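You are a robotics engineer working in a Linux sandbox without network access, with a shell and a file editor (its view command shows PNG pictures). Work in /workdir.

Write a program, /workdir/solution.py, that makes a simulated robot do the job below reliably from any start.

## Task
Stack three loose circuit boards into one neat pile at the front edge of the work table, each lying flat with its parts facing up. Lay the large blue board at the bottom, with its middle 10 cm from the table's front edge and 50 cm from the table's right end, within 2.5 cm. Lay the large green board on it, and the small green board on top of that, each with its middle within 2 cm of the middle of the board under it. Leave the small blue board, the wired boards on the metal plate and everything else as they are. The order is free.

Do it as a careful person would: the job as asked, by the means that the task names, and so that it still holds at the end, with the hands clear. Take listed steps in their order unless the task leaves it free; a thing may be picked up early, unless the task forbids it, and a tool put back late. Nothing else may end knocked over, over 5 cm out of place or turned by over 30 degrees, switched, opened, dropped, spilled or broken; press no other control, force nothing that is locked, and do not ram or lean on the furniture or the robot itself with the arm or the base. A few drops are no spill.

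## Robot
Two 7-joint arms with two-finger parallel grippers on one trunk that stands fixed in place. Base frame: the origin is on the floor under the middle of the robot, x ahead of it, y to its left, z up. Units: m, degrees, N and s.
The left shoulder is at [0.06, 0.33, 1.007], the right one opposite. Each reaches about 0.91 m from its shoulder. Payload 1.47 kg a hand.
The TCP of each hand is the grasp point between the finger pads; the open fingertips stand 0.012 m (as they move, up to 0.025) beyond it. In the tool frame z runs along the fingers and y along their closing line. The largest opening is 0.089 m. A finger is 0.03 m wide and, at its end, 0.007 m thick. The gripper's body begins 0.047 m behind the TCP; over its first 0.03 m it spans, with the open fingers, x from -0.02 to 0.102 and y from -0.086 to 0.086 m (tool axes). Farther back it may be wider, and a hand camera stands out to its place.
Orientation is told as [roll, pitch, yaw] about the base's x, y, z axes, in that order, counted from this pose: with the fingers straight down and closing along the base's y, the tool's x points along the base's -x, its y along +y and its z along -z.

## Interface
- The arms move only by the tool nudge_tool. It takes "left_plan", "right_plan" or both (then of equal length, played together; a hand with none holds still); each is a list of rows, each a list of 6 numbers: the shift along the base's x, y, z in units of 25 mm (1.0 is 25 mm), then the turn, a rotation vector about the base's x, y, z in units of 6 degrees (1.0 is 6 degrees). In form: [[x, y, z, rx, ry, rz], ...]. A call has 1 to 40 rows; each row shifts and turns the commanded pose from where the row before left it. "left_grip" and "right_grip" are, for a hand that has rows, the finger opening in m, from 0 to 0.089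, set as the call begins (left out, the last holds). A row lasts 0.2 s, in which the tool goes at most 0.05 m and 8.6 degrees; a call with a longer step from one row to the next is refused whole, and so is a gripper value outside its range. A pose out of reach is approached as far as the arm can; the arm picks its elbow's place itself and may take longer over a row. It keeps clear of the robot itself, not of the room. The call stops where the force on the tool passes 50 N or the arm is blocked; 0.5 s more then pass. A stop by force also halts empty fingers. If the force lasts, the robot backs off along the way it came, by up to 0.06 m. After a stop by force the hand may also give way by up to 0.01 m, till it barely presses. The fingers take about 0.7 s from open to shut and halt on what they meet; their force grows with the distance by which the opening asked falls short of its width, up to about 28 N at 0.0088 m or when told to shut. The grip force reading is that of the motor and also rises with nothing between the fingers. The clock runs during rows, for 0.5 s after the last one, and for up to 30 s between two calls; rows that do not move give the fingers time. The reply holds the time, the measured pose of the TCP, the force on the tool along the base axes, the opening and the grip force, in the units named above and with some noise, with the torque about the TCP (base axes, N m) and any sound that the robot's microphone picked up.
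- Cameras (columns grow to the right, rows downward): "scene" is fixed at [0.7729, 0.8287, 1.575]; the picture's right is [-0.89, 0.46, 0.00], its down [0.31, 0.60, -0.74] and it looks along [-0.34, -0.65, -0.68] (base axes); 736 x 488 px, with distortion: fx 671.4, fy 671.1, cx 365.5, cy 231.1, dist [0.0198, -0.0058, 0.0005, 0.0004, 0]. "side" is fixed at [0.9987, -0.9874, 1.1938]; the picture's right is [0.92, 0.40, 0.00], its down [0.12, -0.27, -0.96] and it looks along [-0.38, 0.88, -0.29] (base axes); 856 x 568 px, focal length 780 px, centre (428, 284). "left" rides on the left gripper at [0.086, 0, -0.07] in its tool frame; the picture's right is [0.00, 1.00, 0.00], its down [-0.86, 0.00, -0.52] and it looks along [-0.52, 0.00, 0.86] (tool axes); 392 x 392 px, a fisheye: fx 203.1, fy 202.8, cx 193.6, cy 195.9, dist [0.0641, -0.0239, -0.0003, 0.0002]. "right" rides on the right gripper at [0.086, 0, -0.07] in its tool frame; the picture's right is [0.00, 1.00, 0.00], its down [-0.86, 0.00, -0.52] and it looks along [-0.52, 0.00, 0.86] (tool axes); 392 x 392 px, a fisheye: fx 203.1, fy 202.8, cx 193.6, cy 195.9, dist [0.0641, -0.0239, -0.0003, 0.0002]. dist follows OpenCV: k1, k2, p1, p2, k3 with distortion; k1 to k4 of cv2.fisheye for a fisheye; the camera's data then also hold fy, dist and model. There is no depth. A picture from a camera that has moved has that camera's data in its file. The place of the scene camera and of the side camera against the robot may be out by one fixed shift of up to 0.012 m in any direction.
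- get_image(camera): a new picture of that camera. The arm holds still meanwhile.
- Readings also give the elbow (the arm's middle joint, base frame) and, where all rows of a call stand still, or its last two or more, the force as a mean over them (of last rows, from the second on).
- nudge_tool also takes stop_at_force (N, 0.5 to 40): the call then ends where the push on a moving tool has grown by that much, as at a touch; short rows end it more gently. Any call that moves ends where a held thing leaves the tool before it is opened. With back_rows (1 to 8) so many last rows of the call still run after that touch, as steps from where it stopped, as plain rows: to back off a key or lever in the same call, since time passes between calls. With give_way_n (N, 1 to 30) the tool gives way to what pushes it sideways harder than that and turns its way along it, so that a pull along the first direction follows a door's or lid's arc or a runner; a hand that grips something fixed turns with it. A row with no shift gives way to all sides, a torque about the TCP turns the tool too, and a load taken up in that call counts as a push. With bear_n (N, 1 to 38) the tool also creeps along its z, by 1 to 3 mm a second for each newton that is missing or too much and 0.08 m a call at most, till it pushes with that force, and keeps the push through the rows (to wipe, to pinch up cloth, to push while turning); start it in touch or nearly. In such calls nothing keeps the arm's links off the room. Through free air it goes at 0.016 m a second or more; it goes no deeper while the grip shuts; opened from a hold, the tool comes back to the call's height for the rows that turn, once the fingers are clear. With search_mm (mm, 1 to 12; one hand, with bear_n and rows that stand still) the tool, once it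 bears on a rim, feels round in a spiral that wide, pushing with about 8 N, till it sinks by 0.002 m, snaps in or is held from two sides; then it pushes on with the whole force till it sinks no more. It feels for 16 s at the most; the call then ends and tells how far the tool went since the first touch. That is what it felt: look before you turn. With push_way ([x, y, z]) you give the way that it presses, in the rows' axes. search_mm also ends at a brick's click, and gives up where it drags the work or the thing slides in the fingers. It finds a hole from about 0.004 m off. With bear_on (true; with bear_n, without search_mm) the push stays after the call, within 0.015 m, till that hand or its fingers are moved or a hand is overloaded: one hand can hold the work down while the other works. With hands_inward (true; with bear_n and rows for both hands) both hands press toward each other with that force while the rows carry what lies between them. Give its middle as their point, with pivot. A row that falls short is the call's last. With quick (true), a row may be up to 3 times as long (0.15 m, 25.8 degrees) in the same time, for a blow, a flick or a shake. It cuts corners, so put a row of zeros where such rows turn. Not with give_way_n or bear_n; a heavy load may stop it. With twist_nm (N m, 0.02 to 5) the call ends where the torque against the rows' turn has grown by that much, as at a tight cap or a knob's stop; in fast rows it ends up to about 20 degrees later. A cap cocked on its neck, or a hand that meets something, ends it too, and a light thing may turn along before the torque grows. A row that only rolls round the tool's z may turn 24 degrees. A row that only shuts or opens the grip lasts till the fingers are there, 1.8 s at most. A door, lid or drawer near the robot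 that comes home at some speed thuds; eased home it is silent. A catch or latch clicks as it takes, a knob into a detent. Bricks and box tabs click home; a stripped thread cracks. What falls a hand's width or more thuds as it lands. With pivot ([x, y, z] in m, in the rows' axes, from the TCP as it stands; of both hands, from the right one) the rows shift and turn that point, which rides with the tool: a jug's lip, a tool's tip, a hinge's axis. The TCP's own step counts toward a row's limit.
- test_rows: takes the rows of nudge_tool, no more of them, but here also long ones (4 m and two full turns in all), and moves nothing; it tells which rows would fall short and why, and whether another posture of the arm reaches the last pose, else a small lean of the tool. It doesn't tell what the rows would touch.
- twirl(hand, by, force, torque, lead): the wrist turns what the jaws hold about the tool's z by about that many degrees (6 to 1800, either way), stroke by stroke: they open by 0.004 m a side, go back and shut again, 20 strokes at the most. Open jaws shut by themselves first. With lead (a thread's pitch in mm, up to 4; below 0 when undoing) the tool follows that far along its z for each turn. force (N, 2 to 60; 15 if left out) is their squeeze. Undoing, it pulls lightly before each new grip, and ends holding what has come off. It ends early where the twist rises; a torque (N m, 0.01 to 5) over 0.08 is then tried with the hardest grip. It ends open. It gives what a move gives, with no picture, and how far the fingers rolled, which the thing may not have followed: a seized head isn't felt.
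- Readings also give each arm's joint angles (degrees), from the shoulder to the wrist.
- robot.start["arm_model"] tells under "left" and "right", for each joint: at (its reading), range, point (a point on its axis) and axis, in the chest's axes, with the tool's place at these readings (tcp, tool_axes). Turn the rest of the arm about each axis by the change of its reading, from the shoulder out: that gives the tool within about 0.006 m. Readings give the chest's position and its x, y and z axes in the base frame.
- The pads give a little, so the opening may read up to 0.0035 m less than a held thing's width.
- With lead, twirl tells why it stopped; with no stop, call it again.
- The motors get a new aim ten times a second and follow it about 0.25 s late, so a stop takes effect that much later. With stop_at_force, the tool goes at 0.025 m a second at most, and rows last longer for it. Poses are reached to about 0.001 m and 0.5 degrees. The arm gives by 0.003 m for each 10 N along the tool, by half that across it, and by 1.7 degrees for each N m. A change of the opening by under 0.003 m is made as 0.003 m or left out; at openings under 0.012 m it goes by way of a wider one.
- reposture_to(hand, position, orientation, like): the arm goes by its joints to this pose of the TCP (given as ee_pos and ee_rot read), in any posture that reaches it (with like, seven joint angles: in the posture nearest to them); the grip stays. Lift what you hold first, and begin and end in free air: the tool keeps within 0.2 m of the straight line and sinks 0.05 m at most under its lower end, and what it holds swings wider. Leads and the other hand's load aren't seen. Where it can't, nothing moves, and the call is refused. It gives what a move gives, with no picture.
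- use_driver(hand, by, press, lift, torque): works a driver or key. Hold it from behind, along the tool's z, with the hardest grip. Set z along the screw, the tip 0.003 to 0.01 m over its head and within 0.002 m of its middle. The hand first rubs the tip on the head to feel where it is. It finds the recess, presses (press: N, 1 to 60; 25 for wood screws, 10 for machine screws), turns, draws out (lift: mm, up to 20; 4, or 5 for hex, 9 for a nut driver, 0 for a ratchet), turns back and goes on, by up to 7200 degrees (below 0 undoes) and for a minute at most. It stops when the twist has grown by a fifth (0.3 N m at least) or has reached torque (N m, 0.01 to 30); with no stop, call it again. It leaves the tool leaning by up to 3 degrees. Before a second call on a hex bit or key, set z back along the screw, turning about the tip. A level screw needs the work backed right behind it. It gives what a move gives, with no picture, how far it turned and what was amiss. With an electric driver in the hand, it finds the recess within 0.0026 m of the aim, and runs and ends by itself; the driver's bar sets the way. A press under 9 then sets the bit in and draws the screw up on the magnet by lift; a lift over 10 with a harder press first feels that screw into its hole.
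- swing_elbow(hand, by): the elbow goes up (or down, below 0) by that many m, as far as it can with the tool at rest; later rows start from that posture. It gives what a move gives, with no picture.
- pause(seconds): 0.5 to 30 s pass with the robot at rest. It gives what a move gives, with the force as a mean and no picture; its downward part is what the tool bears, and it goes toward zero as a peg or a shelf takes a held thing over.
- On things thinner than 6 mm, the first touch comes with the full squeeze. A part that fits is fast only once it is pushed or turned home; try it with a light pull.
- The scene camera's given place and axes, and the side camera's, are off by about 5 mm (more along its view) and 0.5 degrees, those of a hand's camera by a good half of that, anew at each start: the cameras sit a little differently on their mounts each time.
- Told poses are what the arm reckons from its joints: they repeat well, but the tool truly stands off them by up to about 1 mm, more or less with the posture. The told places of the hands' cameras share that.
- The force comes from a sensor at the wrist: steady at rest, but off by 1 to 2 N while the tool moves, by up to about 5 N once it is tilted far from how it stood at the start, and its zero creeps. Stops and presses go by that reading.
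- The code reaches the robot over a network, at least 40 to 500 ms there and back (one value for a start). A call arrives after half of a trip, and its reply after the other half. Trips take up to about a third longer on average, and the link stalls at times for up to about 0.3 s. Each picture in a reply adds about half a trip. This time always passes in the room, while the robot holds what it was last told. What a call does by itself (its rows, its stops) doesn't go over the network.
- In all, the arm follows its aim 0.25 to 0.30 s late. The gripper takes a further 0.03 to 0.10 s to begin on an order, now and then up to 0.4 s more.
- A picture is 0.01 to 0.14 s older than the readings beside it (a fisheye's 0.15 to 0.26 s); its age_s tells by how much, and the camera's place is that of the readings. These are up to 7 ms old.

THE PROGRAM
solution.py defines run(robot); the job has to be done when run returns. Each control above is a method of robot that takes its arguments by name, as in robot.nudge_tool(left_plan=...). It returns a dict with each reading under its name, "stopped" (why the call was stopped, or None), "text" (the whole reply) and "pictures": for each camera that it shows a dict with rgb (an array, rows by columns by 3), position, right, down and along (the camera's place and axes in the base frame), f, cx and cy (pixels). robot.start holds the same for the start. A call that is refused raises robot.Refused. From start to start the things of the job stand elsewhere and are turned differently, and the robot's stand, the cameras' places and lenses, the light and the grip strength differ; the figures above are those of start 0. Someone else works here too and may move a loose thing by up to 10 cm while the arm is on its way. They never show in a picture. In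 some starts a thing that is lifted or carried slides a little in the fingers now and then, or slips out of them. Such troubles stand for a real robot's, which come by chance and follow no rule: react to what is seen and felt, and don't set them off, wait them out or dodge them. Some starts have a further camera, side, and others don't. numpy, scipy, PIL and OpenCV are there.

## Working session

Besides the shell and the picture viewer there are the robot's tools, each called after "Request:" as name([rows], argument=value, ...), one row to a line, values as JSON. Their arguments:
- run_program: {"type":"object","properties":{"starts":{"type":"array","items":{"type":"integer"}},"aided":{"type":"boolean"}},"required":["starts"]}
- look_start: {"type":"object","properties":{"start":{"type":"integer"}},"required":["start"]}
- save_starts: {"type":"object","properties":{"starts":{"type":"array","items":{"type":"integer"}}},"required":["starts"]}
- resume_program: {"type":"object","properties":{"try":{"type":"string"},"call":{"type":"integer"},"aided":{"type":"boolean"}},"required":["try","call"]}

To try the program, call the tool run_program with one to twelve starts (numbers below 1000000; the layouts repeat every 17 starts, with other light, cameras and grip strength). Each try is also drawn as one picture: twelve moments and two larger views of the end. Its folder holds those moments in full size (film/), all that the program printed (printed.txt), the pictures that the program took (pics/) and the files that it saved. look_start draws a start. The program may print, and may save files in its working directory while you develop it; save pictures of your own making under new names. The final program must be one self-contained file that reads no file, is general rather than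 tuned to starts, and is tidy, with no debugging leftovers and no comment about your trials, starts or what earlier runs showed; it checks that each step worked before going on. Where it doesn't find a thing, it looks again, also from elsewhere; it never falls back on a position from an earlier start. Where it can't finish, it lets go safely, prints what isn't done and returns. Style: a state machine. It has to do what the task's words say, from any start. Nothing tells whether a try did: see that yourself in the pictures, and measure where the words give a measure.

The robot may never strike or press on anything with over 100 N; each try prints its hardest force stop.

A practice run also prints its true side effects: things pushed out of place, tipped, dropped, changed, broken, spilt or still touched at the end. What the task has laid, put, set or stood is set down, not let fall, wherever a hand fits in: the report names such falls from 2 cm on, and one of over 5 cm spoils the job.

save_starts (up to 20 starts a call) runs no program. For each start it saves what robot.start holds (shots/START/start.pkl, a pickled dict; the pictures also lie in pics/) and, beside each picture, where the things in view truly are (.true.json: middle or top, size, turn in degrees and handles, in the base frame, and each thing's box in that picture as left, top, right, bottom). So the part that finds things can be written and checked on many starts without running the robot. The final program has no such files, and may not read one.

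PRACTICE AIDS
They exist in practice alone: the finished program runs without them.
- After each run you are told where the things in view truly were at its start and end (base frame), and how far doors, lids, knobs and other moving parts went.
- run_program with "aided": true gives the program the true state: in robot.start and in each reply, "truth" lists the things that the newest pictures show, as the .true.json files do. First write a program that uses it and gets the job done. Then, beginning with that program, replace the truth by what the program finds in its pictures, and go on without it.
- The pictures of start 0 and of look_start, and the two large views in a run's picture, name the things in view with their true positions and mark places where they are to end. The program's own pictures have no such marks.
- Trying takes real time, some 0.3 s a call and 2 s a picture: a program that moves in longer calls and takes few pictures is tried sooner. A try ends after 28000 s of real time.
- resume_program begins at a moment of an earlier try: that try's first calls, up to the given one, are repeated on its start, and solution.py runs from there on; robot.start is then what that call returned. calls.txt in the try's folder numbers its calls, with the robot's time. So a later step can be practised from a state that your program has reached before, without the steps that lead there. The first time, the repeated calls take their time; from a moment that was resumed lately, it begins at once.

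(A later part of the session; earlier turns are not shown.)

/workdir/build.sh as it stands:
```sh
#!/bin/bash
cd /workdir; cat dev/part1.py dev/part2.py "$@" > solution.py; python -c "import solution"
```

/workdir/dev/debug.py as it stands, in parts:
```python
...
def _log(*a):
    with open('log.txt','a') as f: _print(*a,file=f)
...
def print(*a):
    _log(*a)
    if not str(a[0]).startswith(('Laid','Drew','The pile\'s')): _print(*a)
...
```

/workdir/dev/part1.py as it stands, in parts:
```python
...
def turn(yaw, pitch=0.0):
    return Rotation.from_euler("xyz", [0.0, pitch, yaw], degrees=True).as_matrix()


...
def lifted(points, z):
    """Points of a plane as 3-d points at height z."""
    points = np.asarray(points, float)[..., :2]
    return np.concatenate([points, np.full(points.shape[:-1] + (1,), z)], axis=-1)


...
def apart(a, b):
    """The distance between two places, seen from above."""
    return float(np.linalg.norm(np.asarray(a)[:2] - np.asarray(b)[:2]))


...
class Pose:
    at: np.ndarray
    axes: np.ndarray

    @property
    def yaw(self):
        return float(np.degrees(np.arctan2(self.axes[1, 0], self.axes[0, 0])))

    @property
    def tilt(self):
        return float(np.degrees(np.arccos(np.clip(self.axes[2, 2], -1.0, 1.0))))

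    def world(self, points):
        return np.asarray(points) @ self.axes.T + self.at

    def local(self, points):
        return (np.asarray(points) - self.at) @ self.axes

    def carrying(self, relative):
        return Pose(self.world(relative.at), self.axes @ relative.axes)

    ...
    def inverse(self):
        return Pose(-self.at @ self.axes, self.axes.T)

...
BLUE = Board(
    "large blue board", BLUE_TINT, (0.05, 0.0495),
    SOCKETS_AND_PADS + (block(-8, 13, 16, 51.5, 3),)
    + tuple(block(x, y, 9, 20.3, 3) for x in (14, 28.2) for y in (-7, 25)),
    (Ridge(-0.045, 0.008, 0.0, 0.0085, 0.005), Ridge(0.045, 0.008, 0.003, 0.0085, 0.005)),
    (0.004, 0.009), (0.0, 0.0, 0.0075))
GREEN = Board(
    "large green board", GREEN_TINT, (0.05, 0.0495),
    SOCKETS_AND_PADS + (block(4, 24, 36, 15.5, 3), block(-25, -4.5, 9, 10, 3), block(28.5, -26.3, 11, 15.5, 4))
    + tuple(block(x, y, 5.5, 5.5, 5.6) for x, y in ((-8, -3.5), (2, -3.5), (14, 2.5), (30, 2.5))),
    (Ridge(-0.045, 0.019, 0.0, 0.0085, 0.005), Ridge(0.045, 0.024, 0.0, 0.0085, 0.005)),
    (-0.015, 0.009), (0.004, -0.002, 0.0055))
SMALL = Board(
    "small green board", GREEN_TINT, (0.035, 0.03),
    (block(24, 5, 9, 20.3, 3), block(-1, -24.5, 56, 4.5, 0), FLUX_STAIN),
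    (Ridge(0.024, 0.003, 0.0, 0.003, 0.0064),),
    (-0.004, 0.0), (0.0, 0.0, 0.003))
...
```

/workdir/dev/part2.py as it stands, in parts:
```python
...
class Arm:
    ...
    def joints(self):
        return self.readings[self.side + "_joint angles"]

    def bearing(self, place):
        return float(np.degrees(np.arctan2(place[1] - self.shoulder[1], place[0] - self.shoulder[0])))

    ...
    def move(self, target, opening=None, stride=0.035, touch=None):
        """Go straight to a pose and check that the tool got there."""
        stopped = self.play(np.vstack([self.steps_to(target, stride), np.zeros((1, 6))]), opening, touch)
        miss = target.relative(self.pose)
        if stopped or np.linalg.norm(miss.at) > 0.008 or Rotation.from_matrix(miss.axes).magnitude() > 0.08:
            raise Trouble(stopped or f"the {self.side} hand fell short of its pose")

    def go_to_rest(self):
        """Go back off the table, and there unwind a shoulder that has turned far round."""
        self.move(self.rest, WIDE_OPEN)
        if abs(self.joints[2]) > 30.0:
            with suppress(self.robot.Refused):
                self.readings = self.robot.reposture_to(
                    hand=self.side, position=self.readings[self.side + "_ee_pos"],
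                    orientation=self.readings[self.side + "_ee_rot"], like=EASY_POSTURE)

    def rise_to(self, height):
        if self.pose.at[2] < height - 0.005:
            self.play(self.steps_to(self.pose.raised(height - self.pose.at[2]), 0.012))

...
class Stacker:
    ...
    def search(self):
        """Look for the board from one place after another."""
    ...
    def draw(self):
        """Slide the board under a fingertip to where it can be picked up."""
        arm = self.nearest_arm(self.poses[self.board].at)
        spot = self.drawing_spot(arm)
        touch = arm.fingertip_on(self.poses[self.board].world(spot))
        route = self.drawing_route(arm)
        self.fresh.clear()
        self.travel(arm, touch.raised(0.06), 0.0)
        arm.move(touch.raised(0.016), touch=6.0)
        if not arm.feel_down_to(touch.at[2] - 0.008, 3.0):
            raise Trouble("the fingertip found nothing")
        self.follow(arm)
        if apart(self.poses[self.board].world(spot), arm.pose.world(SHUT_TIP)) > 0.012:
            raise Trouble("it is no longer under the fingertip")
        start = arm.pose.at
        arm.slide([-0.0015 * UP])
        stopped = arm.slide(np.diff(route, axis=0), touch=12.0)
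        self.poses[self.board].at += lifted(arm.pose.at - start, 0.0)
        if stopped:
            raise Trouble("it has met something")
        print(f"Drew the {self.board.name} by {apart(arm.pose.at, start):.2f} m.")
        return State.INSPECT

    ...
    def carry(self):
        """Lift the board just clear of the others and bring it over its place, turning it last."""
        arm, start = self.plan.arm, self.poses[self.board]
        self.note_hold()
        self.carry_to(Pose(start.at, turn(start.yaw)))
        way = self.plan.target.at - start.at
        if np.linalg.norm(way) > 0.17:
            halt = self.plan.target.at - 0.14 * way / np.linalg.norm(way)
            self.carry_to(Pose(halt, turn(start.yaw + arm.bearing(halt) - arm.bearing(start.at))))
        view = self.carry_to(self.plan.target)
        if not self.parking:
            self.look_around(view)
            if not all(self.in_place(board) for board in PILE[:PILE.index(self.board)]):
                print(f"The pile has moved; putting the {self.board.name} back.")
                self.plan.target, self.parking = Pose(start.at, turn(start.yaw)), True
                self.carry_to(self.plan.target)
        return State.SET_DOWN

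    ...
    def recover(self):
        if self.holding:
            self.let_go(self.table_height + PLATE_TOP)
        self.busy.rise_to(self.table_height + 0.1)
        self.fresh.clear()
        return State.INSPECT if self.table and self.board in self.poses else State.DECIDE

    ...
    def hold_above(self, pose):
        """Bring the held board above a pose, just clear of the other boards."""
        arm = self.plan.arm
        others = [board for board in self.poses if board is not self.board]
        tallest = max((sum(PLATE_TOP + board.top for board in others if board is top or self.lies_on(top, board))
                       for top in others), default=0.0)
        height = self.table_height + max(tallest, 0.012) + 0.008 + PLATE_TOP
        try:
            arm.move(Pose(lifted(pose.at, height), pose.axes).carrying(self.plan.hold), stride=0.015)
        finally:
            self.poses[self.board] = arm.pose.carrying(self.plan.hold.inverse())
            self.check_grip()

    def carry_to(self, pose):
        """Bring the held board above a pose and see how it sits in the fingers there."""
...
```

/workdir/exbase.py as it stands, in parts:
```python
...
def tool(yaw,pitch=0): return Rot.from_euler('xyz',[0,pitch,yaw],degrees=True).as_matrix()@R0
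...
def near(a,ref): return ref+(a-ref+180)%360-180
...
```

```bash
cd /workdir && grep -h -B3 "left the tool" runs/009_start102/log.txt runs/009_start107/log.txt runs/009_start118/log.txt | cut -c1-170 | grep -v '^  \['; for d in runs/00[789]*; do echo -n "$(basename $d | cut -c10-):$(grep -c 'not in the fingers' $d/log.txt) "; done; cat runs/009_start102/calls.txt | sed -n 24,34p | cut -c1-250
```

```text
    65.1 l 1 [0.7329, 0.2475, 0.7876] [-0.1, 0.3, -149.2] [0.2, -0.1, 0.1] 0.0052 [23, 56, -26, 66, 24, 62, 26] 
    66.5 l 3 [0.7331, 0.2474, 0.8095] [-0.1, 0.3, -149.2] [0.1, 0.2, -0.8] 0.0052 [23, 55, -27, 66, 24, 65, 27] 
    69.5 l 9 [0.6971, 0.1408, 0.808] [-0.2, 0.1, -158.6] [-0.1, 0.4, 0.0] 0.0 [32, 51, -24, 71, 21, 62, 28] stopped in row 9 (left hand): the held thing left the tool; th
--
    84.4 l 1 [0.7038, 0.1501, 0.7878] [-0.1, -0.1, -156.7] [0.1, 0.1, 0.0] 0.0196 [31, 54, -24, 70, 22, 61, 28] 
    85.5 l 1 [0.7038, 0.1501, 0.7878] [-0.1, -0.1, -156.7] [0.1, 0.1, 0.0] 0.0052 [31, 54, -24, 70, 22, 61, 28] 
    87.0 l 3 [0.704, 0.1505, 0.8092] [-0.1, -0.1, -156.7] [0.1, 0.1, 0.0] 0.0 [31, 52, -24, 69, 21, 63, 28] stopped in row 3 (left hand): the held thing left the tool; th
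--
    101.7 l 1 [0.7048, 0.1472, 0.7876] [-3.2, -1.4, -157.3] [0.2, -0.2, -0.2] 0.0196 [29, 57, -22, 63, 19, 66, 30] 
    103.0 l 1 [0.7049, 0.1473, 0.7874] [-3.2, -1.5, -157.3] [0.4, -0.4, -0.1] 0.0052 [29, 57, -22, 63, 19, 66, 30] 
    104.5 l 3 [0.7048, 0.1479, 0.8086] [-3.2, -1.4, -157.3] [0.2, -0.4, -0.1] 0.0 [29, 55, -23, 62, 18, 68, 31] stopped in row 3 (left hand): the held thing left the tool
--
    130.9 l 1 [0.7507, 0.2188, 0.7878] [0.1, 0.1, -157.4] [-0.2, 0.3, 0.5] 0.0052 [19, 62, -20, 54, 19, 67, 24] 
    132.2 l 3 [0.7507, 0.219, 0.8097] [0.2, 0.1, -157.4] [0.0, -0.1, -0.4] 0.0052 [19, 60, -20, 54, 19, 69, 24] 
    134.6 l 8 [0.7092, 0.1334, 0.8091] [0.1, 0.4, -165.5] [0.1, 0.1, 0.3] 0.0 [28, 53, -19, 66, 16, 63, 24] stopped in row 8 (left hand): the held thing left the tool; th
--
    150.4 l 1 [0.7222, 0.1513, 0.7878] [-0.3, -0.2, -163.9] [-0.2, 0.2, 0.1] 0.0052 [25, 57, -17, 62, 16, 64, 24] 
    151.7 l 3 [0.7212, 0.1512, 0.8091] [-0.3, -0.2, -163.9] [0.1, -0.2, -0.3] 0.0052 [25, 56, -17, 61, 16, 66, 24] 
    154.8 l 11 [0.697, 0.0423, 0.8093] [-0.1, -0.1, -90.3] [-0.1, -0.3, 0.2] 0.0 [37, 61, -27, 53, 25, 70, 104] stopped in row 11 (left hand): the held thing left the too
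--
    111.9 r 3 [0.6649, -0.2771, 0.81] [0.0, -0.1, -147.7] [0.3, -0.2, -0.2] 0.0 [-19, 41, 30, 92, -24, 54, -13] 
CARRY, large green board: it is not in the fingers
    112.4 r 5 [0.6647, -0.2771, 0.81] [0.0, -0.2, -147.7] [0.2, -0.2, 0.2] 0.0 [-19, 41, 30, 92, -24, 54, -13] stopped in row 1 (right hand): the held thing left the tool
--
    99.7 r 1 [0.5911, -0.2885, 0.789] [-0.1, -0.1, 97.8] [0.2, -0.4, 0.0] 0.0194 [-3, 26, 8, 114, -5, 40, 90] 
    100.8 r 1 [0.591, -0.2884, 0.7889] [-0.1, 0.4, 97.8] [0.1, -0.1, 0.1] 0.005 [-2, 26, 8, 114, -6, 40, 91] 
    102.1 r 3 [0.5906, -0.2883, 0.8102] [-0.1, 0.4, 97.8] [0.0, 0.0, -0.1] 0.0 [-3, 24, 8, 113, -5, 43, 90] stopped in row 3 (right hand): the held thing left the tool; t
1:2 14:5 2:0 3:0 4:0 5:2 6:0 7:0 10:2 11:0 12:0 13:3 15:0 16:2 8:0 9:0 102:5 103:0 104:0 105:0 107:1 109:0 112:0 118:1 24 54.0 s get_image
25 56.8 s nudge_tool
26 57.0 s get_image
27 58.4 s nudge_tool
28 62.8 s nudge_tool
29 63.0 s get_image
30 64.0 s nudge_tool
31 65.1 s nudge_tool
32 66.5 s nudge_tool
33 66.8 s get_image
34 69.5 s nudge_tool
```

```bash
cd /workdir && cat > dev/slips.py <<'E'
import sys,glob,re
for d in sorted(sum([glob.glob('/workdir/runs/'+p) for p in sys.argv[1:]],[])):
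    L=open(d+'/log.txt').read().split('\n'); t0=None; out=[]; board=''; last=None; w0=None
    for line in L:
        m=re.match(r' +([0-9.]+) ([lr]) (\d+) (\[.*?\]) .*\] ([0-9.]+) \[[-0-9, ]+\] ?(.*)',line)
        if m: 
            last=m
            if t0 is not None:
                w=float(m[5])
                if w<0.002 or w>0.01:
                    r=re.search(r'row (\d+)',m[6])
                    out.append(f"{board}{'X' if w<.002 else '+'}{float(m[1])-t0:.1f}"+(f"(r{r[1] if r else '-'}/{m[3]})" if w<.002 else '')); t0=None
        m=re.match(r'  \[pick \w p\d+ \d+s\] (\w+)',line)
        if m and 0.002<float(last[5])<0.01: t0=float(last[1]); board=m[1]
    print(d[14:],*out)
E
python dev/slips.py '00[6789]*' | grep X
```

```text
Traceback (most recent call last):
  File "/workdir/dev/slips.py", line 3, in <module>
    L=open(d+'/log.txt').read().split('\n'); t0=None; out=[]; board=''; last=None; w0=None
      ~~~~^^^^^^^^^^^^^^
FileNotFoundError: [Errno 2] No such file or directory: '/workdir/runs/006_start0/log.txt'
```

```bash
cd /workdir && python dev/slips.py '00[789]*'
```

```text
007_start1 vidX7.4(r7/14) vid+11.9 souX1.7(r3/3) sou+15.1 ser+11.7
007_start14 vidX6.6(r4/9) vid+10.7 souX4.4(r11/11) souX6.0(r9/12) sou+9.4 serX1.7(r4/4) serX1.4(r4/4) ser+9.6
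007_start2 vid+12.9 sou+12.8 ser+10.7
007_start3 vid+14.1 sou+13.3 ser+11.3
007_start4 vid+14.4 sou+13.7 ser+10.7
007_start5 vidX4.3(r6/6) vidX4.0(r7/14) vid+12.4 sou+14.3 ser+10.9
007_start6 vid+14.0 sou+16.2 ser+11.3
007_start7 vid+10.9 sou+11.9 ser+9.6
008_start10 vidX4.9(r5/9) vid+13.2 sou+11.2 serX5.4(r1/2) ser+7.2
008_start11 vid+15.8 vid+11.0 sou+14.0 ser+10.7
008_start12 vid+13.7 sou+12.8 ser+10.2
008_start13 vidX3.4(r7/7) vid+12.8 souX1.5(r3/3) sou+13.7 serX1.7(r4/4) ser+11.0
008_start15 vid+14.6 sou+13.5 ser+10.5
008_start16 vid+14.3 sou+11.5 serX1.7(r4/4) serX4.0(r9/10) ser+8.8
008_start8 vid+17.1 sou+14.1 ser+12.9
008_start9 vid+17.2 sou+15.4 ser+12.3
009_start102 vidX4.4(r9/9) vidX1.5(r3/3) vidX1.5(r3/3) vidX3.7(r8/8) vidX4.4(r11/11) vid+11.2 sou+13.4 ser+11.0
009_start103 vid+15.1 sou+12.8 ser+10.7
009_start104 vid+9.6 vid+15.7 sou+10.8 ser+9.7
009_start105 vid+13.9 sou+13.0 ser+12.2
009_start107 vid+15.8 souX1.4(r-/3) sou+14.3 ser+11.5
009_start109 vid+14.3 sou+11.6 ser+10.7
009_start112 vid+13.5 sou+11.6 ser+10.1
009_start118 vid+14.0 souX1.3(r3/3) sou+12.0 ser+10.1
```

```bash
cd /workdir && python - <<'E'
p='dev/part1.py'; s=open(p).read()
s=s.replace("(0.004, -0.002, 0.0055))","(0.003, -0.002, 0.0055))")
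open(p,'w').write(s)
p='dev/part2.py'; s=open(p).read()
old=s[s.index("        way = self.plan.target.at - start.at\n"):s.index("        view = self.carry_to(self.plan.target)\n")]
new='''        tool, release = arm.pose, self.plan.target.carrying(self.plan.hold)
        distance = apart(tool.at, release.at)
        if distance > 0.17:
            halt = release.at + 0.14 / distance * (tool.at - release.at)
            swung = Pose(halt, turn(arm.bearing(halt) - arm.bearing(tool.at)) @ tool.axes)
            self.carry_to(swung.carrying(self.plan.hold.inverse()))
'''
s=s.replace(old,new)
s=s.replace('''        self.carry_to(Pose(start.at, turn(start.yaw)))
''','''        self.carry_to(start)
''')
s=s.replace("self.plan.target, self.parking = Pose(start.at, turn(start.yaw)), True","self.plan.target, self.parking = start, True")
s=s.replace('''"""Bring the held board above a pose, just clear of the other boards."""''','''"""Bring the held board above a pose, level and just clear of the other boards."""''')
s=s.replace("arm.move(Pose(lifted(pose.at, height), pose.axes).carrying","arm.move(Pose(lifted(pose.at, height), turn(pose.yaw)).carrying")
s=s.replace('''        if abs(self.joints[2]) > 30.0:
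''','''        if self.wound_up:
''')
s=s.replace('''    def bearing(self, place):
''','''    @property
    def wound_up(self):
        return abs(self.joints[2]) > 75.0

    def bearing(self, place):
''',1)
s=s.replace('''        self.busy.rise_to(self.table_height + 0.1)
        self.fresh.clear()
''','''        self.fresh.clear()
        self.busy.rise_to(self.table_height + 0.1)
        if self.busy.wound_up:
            self.busy.go_to_rest()
''')
open(p,'w').write(s)
E
cat > dev/stress.py <<'E'

# ======== STRESS: let the board go at random rows over the pile
_rng=np.random.default_rng(); _drops=Counter()
_play=Arm.play
def _play2(s,steps,opening=None,touch=None):
    S=_S[0]
    if S is not None and S.holding and _state[0] in('carry','set_down') and touch is None and opening is None and len(steps)>1 and _drops[S.board]<_MAXDROP[S.board]:
        steps=np.asarray(steps); hold=S.plan.hold.inverse(); pose=s.pose; near=[]
        for i,r in enumerate(steps):
            pose=Pose(pose.at+r[:3],Rotation.from_rotvec(r[3:],degrees=True).as_matrix()@pose.axes)
            if apart(pose.carrying(hold).at,S.table.site.at)<0.10 and pose.at[2]>s.pose.at[2]-0.002 and abs(pose.at[2]-s.pose.at[2])<0.004: near.append(i)
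        if near and _rng.random()<0.85:
            i=int(_rng.choice(near)); _drops[S.board]+=1
            _play(s,steps[:i+1]); _play(s,np.zeros((1,6)),0.012); _play(s,np.zeros((1,6)),0.0)
            _log('  DROP',S.board.name,'row',i,len(steps))
            return 'the held thing left the tool'
    return _play(s,steps,opening,touch)
_MAXDROP={BLUE:0,GREEN:2,SMALL:2}
Arm.play=_play2
E
./build.sh dev/debug.py dev/stress.py
```

```text
(no output)
```

Request:
run_program(starts=[104,120,121,122,123,124], aided=true)

```text
start 104: the program ran to its end; ended at 458 s after 281 calls; force stops 0; side effects: none; picture: runs/010_start104/film.png
truly, at the start (base frame, m): video board middle [0.734, 0.193, 0.767], turned -150.0 degrees; work table middle [1.044, 0.3, 0.38], turned -90.0 degrees; sound board middle [0.78, -0.267, 0.767], turned -17.0 degrees; serial board middle [0.865, -0.059, 0.764], turned 78.0 degrees
truly, at the end (base frame, m): video board middle [0.702, -0.054, 0.767], turned 1.0 degrees; work table middle [1.044, 0.3, 0.38], turned -90.0 degrees; sound board middle [0.706, -0.055, 0.779], turned 2.0 degrees; serial board middle [0.712, -0.054, 0.786], turned 89.0 degrees
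truly, parts that move: voltage dial turns from 0 (shut) to 270 (open) degrees: 0 at the start, 0 to 0 on the way, 0 at the end
CARRY, large green board: it is not in the fingers
PICK, large green board: it is no longer where it was
PICK, large green board: it is no longer where it was
PICK, large green board: it is no longer where it was
PICK, large green board: it is no longer where it was
CARRY, large green board: it is not in the fingers
PICK, large green board: it is not in the fingers
CARRY, small green board: it is not in the fingers
CARRY, small green board: it is not in the fingers
DRAW, small green board: it is no longer where it was
DRAW, small green board: it is no longer where it was
DRAW, small green board: it is no longer where it was
DRAW, small green board: it is no longer where it was
DRAW, small green board: it is no longer where it was
DRAW, small green board: it is no longer where it was
DRAW, small green board: it is no longer where it was
DRAW, small green board: it is no longer where it was
DRAW, small green board: it is no longer where it was
DRAW, small green board: it is no longer where it was
DRAW, small green board: it is no longer where it was
DRAW, small green board: it is no longer where it was
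DRAW, small green board: it is no longer where it was
DRAW, small green board: it is no longer where it was
DRAW, small green board: it is no longer where it was
DRAW, small green board: it is no longer where it was
Not in place: small green board.

start 120: the program ran to its end; ended at 314 s after 183 calls; force stops 0; side effects: none; picture: runs/010_start120/film.png
truly, at the start (base frame, m): video board middle [0.756, 0.256, 0.767], turned -87.0 degrees; work table middle [1.044, 0.35, 0.38], turned -90.0 degrees; sound board middle [0.718, -0.24, 0.767], turned 96.0 degrees; serial board middle [0.85, -0.07, 0.764], turned -80.0 degrees; flux brush middle [0.868, -0.21, 0.766], turned -90.0 degrees; scrap tray middle [0.895, -0.34, 0.77], turned -90.0 degrees; dead logic chip middle [0.897, -0.34, 0.768], turned -89.0 degrees; dead logic chip middle [0.899, -0.36, 0.768], turned -83.0 degrees
truly, at the end (base frame, m): video board middle [0.701, 0.0, 0.767], turned 0.0 degrees; work table middle [1.044, 0.35, 0.38], turned -90.0 degrees; sound board middle [0.702, 0.0, 0.779], turned 1.0 degrees; serial board middle [0.705, -0.001, 0.786], turned 179.0 degrees
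PICK, large green board: it is no longer where it was
CARRY, large green board: it is not in the fingers
CARRY, large green board: it is not in the fingers
CARRY, small green board: it is not in the fingers
CARRY, small green board: it is not in the fingers
The three boards are stacked.

start 121: the program ran to its end; ended at 311 s after 198 calls; force stops 0; side effects: none; picture: runs/010_start121/film.png
truly, at the start (base frame, m): video board middle [0.734, 0.193, 0.767], turned -150.0 degrees; work table middle [1.044, 0.3, 0.38], turned -90.0 degrees; sound board middle [0.78, -0.267, 0.767], turned -17.0 degrees; serial board middle [0.865, -0.059, 0.764], turned 78.0 degrees
truly, at the end (base frame, m): video board middle [0.701, -0.054, 0.767], turned -180.0 degrees; work table middle [1.044, 0.3, 0.38], turned -90.0 degrees; sound board middle [0.699, -0.055, 0.779], turned 1.0 degrees; serial board middle [0.703, -0.056, 0.786], turned 91.0 degrees
truly, parts that move: voltage dial turns from 0 (shut) to 270 (open) degrees: 0 at the start, 0 to 0 on the way, 0 at the end
CARRY, large blue board: it is not in the fingers
PICK, large green board: it is no longer where it was
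CARRY, large green board: it is not in the fingers
CARRY, large green board: it is not in the fingers
CARRY, small green board: it is not in the fingers
CARRY, small green board: it is not in the fingers
CARRY, small green board: it is not in the fingers
The three boards are stacked.

start 122: the program ran to its end; ended at 383 s after 228 calls; force stops 0; side effects: none; picture: runs/010_start122/film.png
truly, at the start (base frame, m): video board middle [0.677, 0.135, 0.767], turned 72.0 degrees; work table middle [0.944, 0.3, 0.38], turned -90.0 degrees; sound board middle [0.688, -0.308, 0.767], turned 93.0 degrees; serial board middle [0.788, -0.127, 0.764], turned 158.0 degrees; flux brush middle [0.768, -0.26, 0.766], turned -90.0 degrees; dead logic chip middle [0.795, -0.37, 0.768], turned -95.0 degrees; dead logic chip middle [0.797, -0.39, 0.768], turned -89.0 degrees; scrap tray middle [0.795, -0.39, 0.77], turned -90.0 degrees; dead logic chip middle [0.799, -0.41, 0.768], turned -83.0 degrees; debug probe middle [0.778, 0.046, 0.764], turned -90.0 degrees; orange jumper wire middle [0.859, 0.2, 0.849]; glass dish middle [0.81, -0.49, 0.772], turned -90.0 degrees; cream debug wire middle [0.836, 0.131, 0.782]; green debug wire middle [0.84, 0.128, 0.785]; blue debug wire middle [0.839, 0.13, 0.78]; long white jumper wire middle [0.877, 0.231, 0.864]
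truly, at the end (base frame, m): video board middle [0.601, -0.049, 0.767], turned 0.0 degrees; work table middle [0.944, 0.3, 0.38], turned -90.0 degrees; sound board middle [0.601, -0.049, 0.779], turned 1.0 degrees; serial board middle [0.603, -0.052, 0.786], turned -179.0 degrees; flux brush middle [0.768, -0.26, 0.766], turned -90.0 degrees; dead logic chip middle [0.795, -0.37, 0.768], turned -95.0 degrees; scrap tray middle [0.795, -0.39, 0.77], turned -90.0 degrees; dead logic chip middle [0.797, -0.39, 0.768], turned -89.0 degrees; dead logic chip middle [0.799, -0.41, 0.768], turned -83.0 degrees
CARRY, large green board: the held thing left the tool
CARRY, large green board: it is not in the fingers
CARRY, large green board: it is not in the fingers
CARRY, small green board: it is not in the fingers
CARRY, small green board: it is not in the fingers
The three boards are stacked.

start 123: the program ran to its end; ended at 313 s after 188 calls; force stops 0; side effects: none; picture: runs/010_start123/film.png
truly, at the start (base frame, m): video board middle [0.668, 0.185, 0.767], turned -113.0 degrees; work table middle [0.944, 0.3, 0.38], turned -90.0 degrees; sound board middle [0.659, -0.303, 0.767], turned 7.0 degrees; serial board middle [0.75, -0.101, 0.764], turned 72.0 degrees; lamp shade middle [0.814, 0.682, 1.209], turned to 0.0 degrees (shut 0.0, open 40.0)
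truly, at the end (base frame, m): video board middle [0.61, -0.042, 0.767], turned -176.0 degrees; work table middle [0.944, 0.3, 0.38], turned -90.0 degrees; sound board middle [0.607, -0.039, 0.779], turned 6.0 degrees; serial board middle [0.611, -0.039, 0.786], turned 97.0 degrees; flux brush middle [0.768, -0.26, 0.766], turned -90.0 degrees; scrap tray middle [0.795, -0.39, 0.77], turned -90.0 degrees; dead logic chip middle [0.797, -0.39, 0.768], turned -89.0 degrees; dead logic chip middle [0.799, -0.41, 0.768], turned -83.0 degrees; glass dish middle [0.81, -0.49, 0.772], turned -90.0 degrees
truly, parts that move: lamp shade turns from 0 (shut) to 40 (open) degrees: 0 at the start, 0 to 0 on the way, 0 at the end
CARRY, large green board: it is not in the fingers
PICK, large green board: it is not in the fingers
CARRY, large green board: the held thing left the tool
SET_DOWN, small green board: it is not in the fingers
CARRY, small green board: it is not in the fingers
PICK, small green board: it is no longer where it was
PICK, small green board: it is no longer where it was
PICK, small green board: it is no longer where it was
PICK, small green board: it is no longer where it was
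PICK, small green board: it is no longer where it was
The three boards are stacked.

start 124: the program ran to its end; ended at 432 s after 266 calls; force stops 0; side effects: none; picture: runs/010_start124/film.png
truly, at the start (base frame, m): video board middle [0.715, 0.148, 0.767], turned -60.0 degrees; work table middle [0.994, 0.3, 0.38], turned -90.0 degrees; sound board middle [0.673, -0.326, 0.767], turned -58.0 degrees; serial board middle [0.811, -0.11, 0.764], turned -109.0 degrees; flux brush middle [0.818, -0.26, 0.766], turned -90.0 degrees; dead logic chip middle [0.845, -0.37, 0.768], turned -95.0 degrees; scrap tray middle [0.845, -0.39, 0.77], turned -90.0 degrees; dead logic chip middle [0.847, -0.39, 0.768], turned -89.0 degrees; dead logic chip middle [0.849, -0.41, 0.768], turned -83.0 degrees
truly, at the end (base frame, m): video board middle [0.653, -0.056, 0.767], turned 2.0 degrees; work table middle [0.994, 0.3, 0.38], turned -90.0 degrees; sound board middle [0.654, -0.056, 0.779], turned 2.0 degrees; serial board middle [0.657, -0.057, 0.786], turned -88.0 degrees
CARRY, large blue board: it is not in the fingers
CARRY, large blue board: it is not in the fingers
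CARRY, large blue board: it is not in the fingers
CARRY, large green board: it is not in the fingers
CARRY, large green board: it is not in the fingers
CARRY, small green board: it is not in the fingers
CARRY, small green board: it is not in the fingers
CARRY, small green board: it is not in the fingers
The three boards are stacked.
```

```bash
cd /workdir && grep -E '^  \[|^[A-Z]|DROP|rest' runs/010_start104/log.txt | sed -n 14,75p | cut -c1-150; cat dev/vis3.py
```

```text
  [set_down l p15 94s] vid [ 0.702 -0.056  0.764] y0 t0.1 | err [-0. -1.] true t0 z[0.76, 0.773]
  [inspect r p16 101s] vid [ 0.703 -0.056  0.761] y1 t0.1 | err [ 1. -1.] true t0 z[0.76, 0.773]
  [inspect r p17 104s] sou [ 0.781 -0.268  0.761] y-17 t0.1 | err [ 1. -1.] true t0 z[0.76, 0.773]
  [pick r p19 114s] sou [ 0.78  -0.269  0.761] y-18 t0.1 | err [ 1. -2.] true t0 z[0.76, 0.773]
  DROP large green board row 3 11
  [carry r p21 121s] sou [ 0.733 -0.139  0.784] y-7 t0.2 | err [ 2. -1.] true t2 z[0.76, 0.776]
CARRY, large green board: it is not in the fingers
  [recover r p21 123s] sou [ 0.733 -0.139  0.784] y-7 t0.2 | err [ 2. -1.] true t2 z[0.76, 0.776]
  [inspect r p22 126s] sou [ 0.732 -0.144  0.783] y-7 t4.3 | err [ 1. -6.] true t2 z[0.76, 0.776]
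  [pick r p23 130s] sou [ 0.732 -0.144  0.783] y-7 t4.3 | err [ 1. -6.] true t2 z[0.76, 0.776]
PICK, large green board: it is no longer where it was
  [recover r p23 130s] sou [ 0.732 -0.144  0.783] y-7 t4.3 | err [ 1. -6.] true t2 z[0.76, 0.776]
  [inspect r p24 133s] sou [ 0.732 -0.145  0.783] y-7 t4.3 | err [ 1. -7.] true t2 z[0.76, 0.776]
  [pick r p25 137s] sou [ 0.732 -0.145  0.783] y-7 t4.3 | err [ 1. -7.] true t2 z[0.76, 0.776]
PICK, large green board: it is no longer where it was
  [recover r p25 137s] sou [ 0.732 -0.145  0.783] y-7 t4.3 | err [ 1. -7.] true t2 z[0.76, 0.776]
  [inspect r p26 140s] sou [ 0.732 -0.144  0.783] y-7 t4.3 | err [ 1. -6.] true t2 z[0.76, 0.776]
  [pick r p27 144s] sou [ 0.732 -0.144  0.783] y-7 t4.3 | err [ 1. -6.] true t2 z[0.76, 0.776]
PICK, large green board: it is no longer where it was
  [recover r p27 144s] sou [ 0.732 -0.144  0.783] y-7 t4.3 | err [ 1. -6.] true t2 z[0.76, 0.776]
  [inspect r p28 148s] sou [ 0.732 -0.144  0.783] y-7 t4.3 | err [ 1. -6.] true t2 z[0.76, 0.776]
  [pick r p29 151s] sou [ 0.732 -0.144  0.783] y-7 t4.3 | err [ 1. -6.] true t2 z[0.76, 0.776]
PICK, large green board: it is no longer where it was
  [recover r p29 151s] sou [ 0.732 -0.144  0.783] y-7 t4.3 | err [ 1. -6.] true t2 z[0.76, 0.776]
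  [inspect r p30 155s] sou [ 0.732 -0.145  0.783] y-7 t4.3 | err [ 1. -7.] true t2 z[0.76, 0.776]
  [pick r p32 166s] sou [ 0.731 -0.14   0.764] y-7 t1.4 | err [ 1. -2.] true t2 z[0.76, 0.777]
  DROP large green board row 0 7
  [carry r p33 170s] sou [ 0.725 -0.124  0.784] y-7 t0.1 | err [1. 0.] true t2 z[0.76, 0.776]
CARRY, large green board: it is not in the fingers
  [recover r p33 172s] sou [ 0.725 -0.124  0.784] y-7 t0.1 | err [1. 0.] true t2 z[0.76, 0.776]
  [inspect r p34 176s] sou [ 0.719 -0.129  0.784] y-5 t5.5 | err [-5. -5.] true t2 z[0.76, 0.776]
  [pick r p36 187s] sou [ 0.716 -0.116  0.774] y-5 t4.2 | err [-5.  7.] true t2 z[0.76, 0.776]
PICK, large green board: it is not in the fingers
  [recover r p36 189s] sou [ 0.716 -0.116  0.774] y-5 t4.2 | err [-5.  7.] true t2 z[0.76, 0.776]
  [inspect r p37 192s] sou [ 0.722 -0.125  0.762] y-4 t2.5 | err [ 1. -2.] true t2 z[0.76, 0.776]
  [pick r p39 204s] sou [ 0.721 -0.124  0.762] y-4 t1.7 | err [ 0. -1.] true t2 z[0.76, 0.776]
  [carry r p41 207s] sou [ 0.705 -0.057  0.784] y1 t1.9 | err [-0.  0.] true t2 z[0.778, 0.795]
  rest large green board 2.1 table 0.7588
Laid the large green board down at [ 0.703 -0.056].
  [set_down r p41 213s] sou [ 0.703 -0.056  0.778] y1 t0.1 | err [-1. -0.] true t0 z[0.772, 0.786]
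  [inspect r p42 216s] sou [ 0.705 -0.056  0.774] y2 t1.0 | err [ 1. -0.] true t0 z[0.772, 0.786]
  [inspect r p43 218s] ser [ 0.869 -0.06   0.755] y78 t0.0 | err [ 4. -1.] true t0 z[0.76, 0.767]
Drew the small green board by 0.18 m.
  [draw r p44 234s] ser [ 0.736 -0.181  0.761] y78 t0.5 | err [-4. -5.] true t0 z[0.76, 0.767]
  [inspect r p45 237s] ser [ 0.741 -0.177  0.759] y77 t1.0 | err [ 2. -1.] true t0 z[0.76, 0.767]
  [pick r p47 247s] ser [ 0.739 -0.178  0.759] y78 t1.0 | err [ 0. -2.] true t0 z[0.76, 0.767]
  DROP small green board row 7 10
  [carry r p48 253s] ser [ 0.712 -0.073  0.797] y91 t0.2 | err [ 1. -2.] true t2 z[0.78, 0.79]
CARRY, small green board: it is not in the fingers
  [recover r p48 254s] ser [ 0.712 -0.073  0.797] y91 t0.2 | err [ 1. -2.] true t2 z[0.78, 0.79]
  [inspect r p49 257s] ser [ 0.713 -0.071  0.783] y93 t1.1 | err [ 2. -0.] true t2 z[0.78, 0.79]
  [pick r p51 267s] ser [ 0.712 -0.072  0.783] y93 t1.9 | err [ 1. -1.] true t0 z[0.782, 0.789]
  DROP small green board row 0 2
  [carry r p52 271s] ser [ 0.709 -0.06   0.797] y92 t0.1 | err [ 1. -4.] true t0 z[0.782, 0.79]
CARRY, small green board: it is not in the fingers
  [recover r p52 273s] ser [ 0.709 -0.06   0.797] y92 t0.1 | err [ 1. -4.] true t0 z[0.782, 0.79]
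  [inspect r p53 275s] ser [ 0.71  -0.057  0.783] y89 t1.6 | err [ 2. -1.] true t0 z[0.782, 0.79]
  [draw r p54 283s] ser [ 0.71  -0.057  0.783] y89 t1.6 | err [ 2. -2.] true t0 z[0.782, 0.789]
DRAW, small green board: it is no longer where it was
  [recover r p54 285s] ser [ 0.71  -0.057  0.783] y89 t1.6 | err [ 2. -2.] true t1 z[0.782, 0.79]
  [inspect r p55 286s] ser [ 0.71  -0.057  0.783] y89 t1.6 | err [ 2. -2.] true t1 z[0.782, 0.79]
  [draw r p56 295s] ser [ 0.71  -0.057  0.783] y89 t1.6 | err [ 1. -1.] true t0 z[0.782, 0.789]
import sys,os,glob,pickle; sys.path.insert(0,'/workdir'); sys.path.insert(0,'/workdir/dev'); os.chdir('/workdir')
from part1 import *
from PIL import Image
N={'video board':BLUE,'sound board':GREEN,'serial board':SMALL}; R0=np.diag([-1.,1,-1])
def view(f):
    d=pickle.load(open(f,'rb')); h=os.path.basename(f).split('_')[1]
    L=d['last']; tool=Pose(np.array(L[h+'_ee_pos']),Rotation.from_euler('xyz',L[h+'_ee_rot'],degrees=True).as_matrix()@R0)
    return View(d['pic'],tool,L[h+'_width'],0.0 if d.get('shift') is None else tool.axes@d['shift']),d
def tpose(t): return Pose(np.array([*t['centre'][:2],t['foot_top_z'][0]+PLATE_TOP]),turn(t['yaw']))
if __name__=='__main__':
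  ims=[]
  for spec in sys.argv[1:]:
    d,i,n=spec.split(':'); b=N[[k for k in N if k.startswith(n)][0]]
    v,D=view(glob.glob(f'runs/{d}/p{int(i):02d}_*.pkl')[0]); pose=Pose(*D['poses'][b.name])
    f=refine(v,b,pose); pose=f.pose; print(spec,'%.2f %.2f'%(f.match,f.seen),pose.at.round(4),'%.1f %.1f'%(pose.yaw,pose.tilt))
    step,half=0.0004,0.065
    pts=grid(span(half,step),span(half,step))
    col,seen=v.colours(pose.world(lifted(pts,0)))
    sh=plate_share(col,b); pl=b.bare_plate(pose.local(v.eye),half,step)
    a=np.clip(255*(col/255)**.7,0,255).astype(np.uint8).copy()
    t=np.clip(col@np.float32(b.tint)*4,0,255); c=np.dstack([t]*3).astype(np.uint8).copy()
    cs,_=cv2.findContours((pl>.5).astype(np.uint8),cv2.RETR_LIST,cv2.CHAIN_APPROX_NONE); cv2.drawContours(c,cs,-1,(255,255,0),1)
    cs,_=cv2.findContours((seen).astype(np.uint8),cv2.RETR_LIST,cv2.CHAIN_APPROX_NONE); cv2.drawContours(c,cs,-1,(255,0,0),1)
    ims.append(np.vstack([a[::-1],c[::-1]]))
  Image.fromarray(np.hstack(ims)).save('pics/o.png')
```

```bash
cd /workdir && grep -E '^  \[|^[A-Z]|DROP|rest' runs/010_start123/log.txt | grep -v -E 'recover' | sed -n 16,70p | cut -c1-130; cat dev/t_all.py
```

```text
  [carry r p19 114s] sou [ 0.617 -0.096  0.784] y8 t0.4 | err [1. 5.] true t7 z[0.759, 0.79]
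CARRY, large green board: it is not in the fingers
  [inspect r p20 120s] sou [ 0.615 -0.104  0.784] y8 t0.4 | err [-1. -3.] true t7 z[0.759, 0.79]
  [pick r p22 133s] sou [ 0.616 -0.104  0.768] y6 t5.1 | err [1. 2.] true t23 z[0.759, 0.815]
PICK, large green board: it is not in the fingers
  [inspect r p23 138s] sou [ 0.617 -0.105  0.764] y-2 t6.9 | err [-2.  1.] true t7 z[0.759, 0.789]
  [pick r p25 150s] sou [ 0.619 -0.109  0.766] y-2 t7.1 | err [ 0. -3.] true t7 z[0.759, 0.789]
  DROP large green board row 0 6
  [carry r p26 156s] sou [ 0.616 -0.096  0.783] y-2 t0.1 | err [-1. -2.] true t11 z[0.759, 0.793]
CARRY, large green board: the held thing left the tool
  rest large green board 20.6 table 0.7576
  [inspect r p27 165s] sou [ 0.615 -0.095  0.783] y-0 t5.2 | err [-2. -2.] true t11 z[0.759, 0.793]
  [pick r p29 178s] sou [ 0.617 -0.096  0.77 ] y-1 t7.1 | err [-0. -2.] true t11 z[0.759, 0.793]
  [carry r p31 182s] sou [ 0.607 -0.044  0.783] y4 t0.5 | err [ 0. -4.] true t4 z[0.778, 0.8]
  rest large green board 2.6 table 0.7576
Laid the large green board down at [ 0.607 -0.042].
  [set_down r p31 188s] sou [ 0.607 -0.042  0.777] y4 t0.1 | err [ 1. -3.] true t0 z[0.772, 0.786]
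  [inspect r p32 192s] sou [ 0.604 -0.039  0.769] y6 t0.6 | err [-2.  0.] true t0 z[0.772, 0.786]
  [inspect r p33 195s] ser [ 0.748 -0.1    0.755] y72 t0.0 | err [-2.  1.] true t0 z[0.76, 0.767]
Drew the small green board by 0.03 m.
  [draw r p34 207s] ser [ 0.719 -0.116  0.755] y72 t0.0 | err [-4. -0.] true t0 z[0.76, 0.767]
  [inspect r p35 210s] ser [ 0.721 -0.116  0.755] y72 t0.0 | err [-1.  1.] true t0 z[0.76, 0.767]
  [pick r p37 220s] ser [ 0.718 -0.114  0.758] y72 t0.1 | err [-5.  2.] true t0 z[0.76, 0.767]
  [carry r p39 225s] ser [ 0.607 -0.04   0.793] y96 t0.6 | err [-5. -1.] true t0 z[0.794, 0.802]
  DROP small green board row 1 2
  [set_down r p39 229s] ser [ 0.606 -0.039  0.796] y96 t0.0 | err [-5. -3.] true t5 z[0.779, 0.793]
SET_DOWN, small green board: it is not in the fingers
  [inspect r p40 233s] ser [ 0.609 -0.036  0.782] y99 t1.7 | err [-2.  0.] true t5 z[0.779, 0.793]
  [pick r p42 245s] ser [ 0.607 -0.036  0.782] y96 t1.7 | err [-3. -0.] true t6 z[0.778, 0.793]
  DROP small green board row 1 2
  [carry r p43 250s] ser [ 0.607 -0.039  0.797] y96 t0.3 | err [-4. -5.] true t5 z[0.778, 0.793]
CARRY, small green board: it is not in the fingers
  [inspect r p44 254s] ser [ 0.604 -0.033  0.797] y94 t0.3 | err [-7.  1.] true t5 z[0.778, 0.793]
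  [pick r p45 257s] ser [ 0.604 -0.033  0.797] y94 t0.3 | err [-7.  1.] true t5 z[0.778, 0.793]
PICK, small green board: it is no longer where it was
  [inspect r p46 260s] ser [ 0.604 -0.032  0.797] y94 t0.3 | err [-7.  2.] true t5 z[0.778, 0.793]
  [pick r p47 263s] ser [ 0.604 -0.032  0.797] y94 t0.3 | err [-7.  2.] true t5 z[0.778, 0.793]
PICK, small green board: it is no longer where it was
  [inspect r p48 266s] ser [ 0.603 -0.032  0.797] y94 t0.3 | err [-8.  2.] true t5 z[0.778, 0.793]
  [pick r p49 269s] ser [ 0.603 -0.032  0.797] y94 t0.3 | err [-8.  2.] true t5 z[0.778, 0.793]
PICK, small green board: it is no longer where it was
  [inspect r p50 272s] ser [ 0.604 -0.033  0.797] y94 t0.3 | err [-7.  1.] true t5 z[0.778, 0.793]
  [pick r p51 275s] ser [ 0.604 -0.033  0.797] y94 t0.3 | err [-7.  1.] true t5 z[0.778, 0.793]
PICK, small green board: it is no longer where it was
  [inspect r p52 278s] ser [ 0.604 -0.033  0.797] y94 t0.3 | err [-7.  1.] true t5 z[0.778, 0.793]
  [pick r p53 281s] ser [ 0.604 -0.033  0.797] y94 t0.3 | err [-7.  1.] true t5 z[0.778, 0.793]
PICK, small green board: it is no longer where it was
  [inspect r p54 284s] ser [ 0.604 -0.032  0.797] y94 t0.3 | err [-7.  2.] true t5 z[0.778, 0.793]
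  [pick r p56 295s] ser [ 0.608 -0.034  0.781] y93 t5.5 | err [-3.  0.] true t5 z[0.778, 0.793]
  [carry r p58 298s] ser [ 0.602 -0.044  0.791] y94 t5.7 | err [-5. -0.] true t5 z[0.789, 0.804]
  rest small green board 0.2 table 0.7575
Laid the small green board down at [ 0.606 -0.04 ].
  [set_down r p58 306s] ser [ 0.606 -0.04   0.785] y96 t0.1 | err [-5. -1.] true t0 z[0.782, 0.789]
  [inspect r p59 309s] ser [ 0.609 -0.039  0.78 ] y96 t1.2 | err [-2.  0.] true t0 z[0.782, 0.789]
The three boards are stacked.
import sys,os,glob,pickle,importlib; sys.path.insert(0,'/workdir'); sys.path.insert(0,'/workdir/dev'); os.chdir('/workdir')
import part1 as P
from vis3 import *
import dataclasses, collections
def variant(k):
    B=dict(N)
    if 's' in k: B['serial board']=dataclasses.replace(SMALL,parts=SMALL.parts+(block(-1,-24.5,56,4.5,0),))
    if 'l' in k:
        for n in('video board','sound board'): B[n]=dataclasses.replace(N[n],parts=N[n].parts+(block(-1,-44.4,87,4.5,0),))
    return B
B=variant(sys.argv[2] if len(sys.argv)>2 else ''); rng=np.random.default_rng(0); R=collections.defaultdict(list)
for f in sorted(glob.glob(f'runs/{sys.argv[1]}/p*.pkl')):
    if 'measure' in f or 'calib' in f or 'search' in f: continue
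    v,D=view(f); n=[k for k in N if N[k].name==D['board']][0]; b=B[n]; t=D['truth'][n]; tp=tpose(t)
    if t['tilt']>1 or apart(tp.at,D['poses'][b.name][0])>0.02: continue
    ong=n=='serial board' and apart(tp.at,D['truth']['sound board']['centre'])<.04
    key=n[:3]+('G' if ong else ' ')+f.split('_')[-1][:4]
    for k in range(2):
        g=Pose(tp.at+rng.normal(size=3)*[.002,.002,.003],turn(tp.yaw+rng.normal()*1.5))
        fit=refine(v,b,g); p=fit.pose
        w=0
        if k==0:
            fs=[refine(v,b,q) for q in rough_poses(v,b,tp.at,0.12)]
            w=max([x.match for x in fs if x.seen>.33 and (apart(x.pose.at,tp.at)>.004 or abs(unwrap(x.pose.yaw-tp.yaw,0))>5)],default=0)
            if w>.66: print('wrong',f,round(w,2),[(round(x.match,2),round(1e3*apart(x.pose.at,tp.at)),round(unwrap(x.pose.yaw-tp.yaw,0))) for x in fs])
            if not any(x.good and apart(x.pose.at,tp.at)<.005 for x in fs): print('miss',f)
        R[key].append([fit.match,fit.seen,1e3*apart(p.at,tp.at),1e3*(p.at[2]-tp.at[2]),p.tilt,w])
for k in sorted(R):
    a=np.array(R[k]); print('%-9s n%3d match min %.2f med %.2f seen min %.2f xy med %.1f max %4.1f z %5.1f %4.1f %4.1f tilt med %.1f max %.1f wrong %.2f'%(k,len(a),a[:,0].min(),np.median(a[:,0]),a[:,1].min(),np.median(a[:,2]),a[:,2].max(),a[:,3].min(),np.median(a[:,3]),a[:,3].max(),np.median(a[:,4]),a[:,4].max(),a[:,5].max()))
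```

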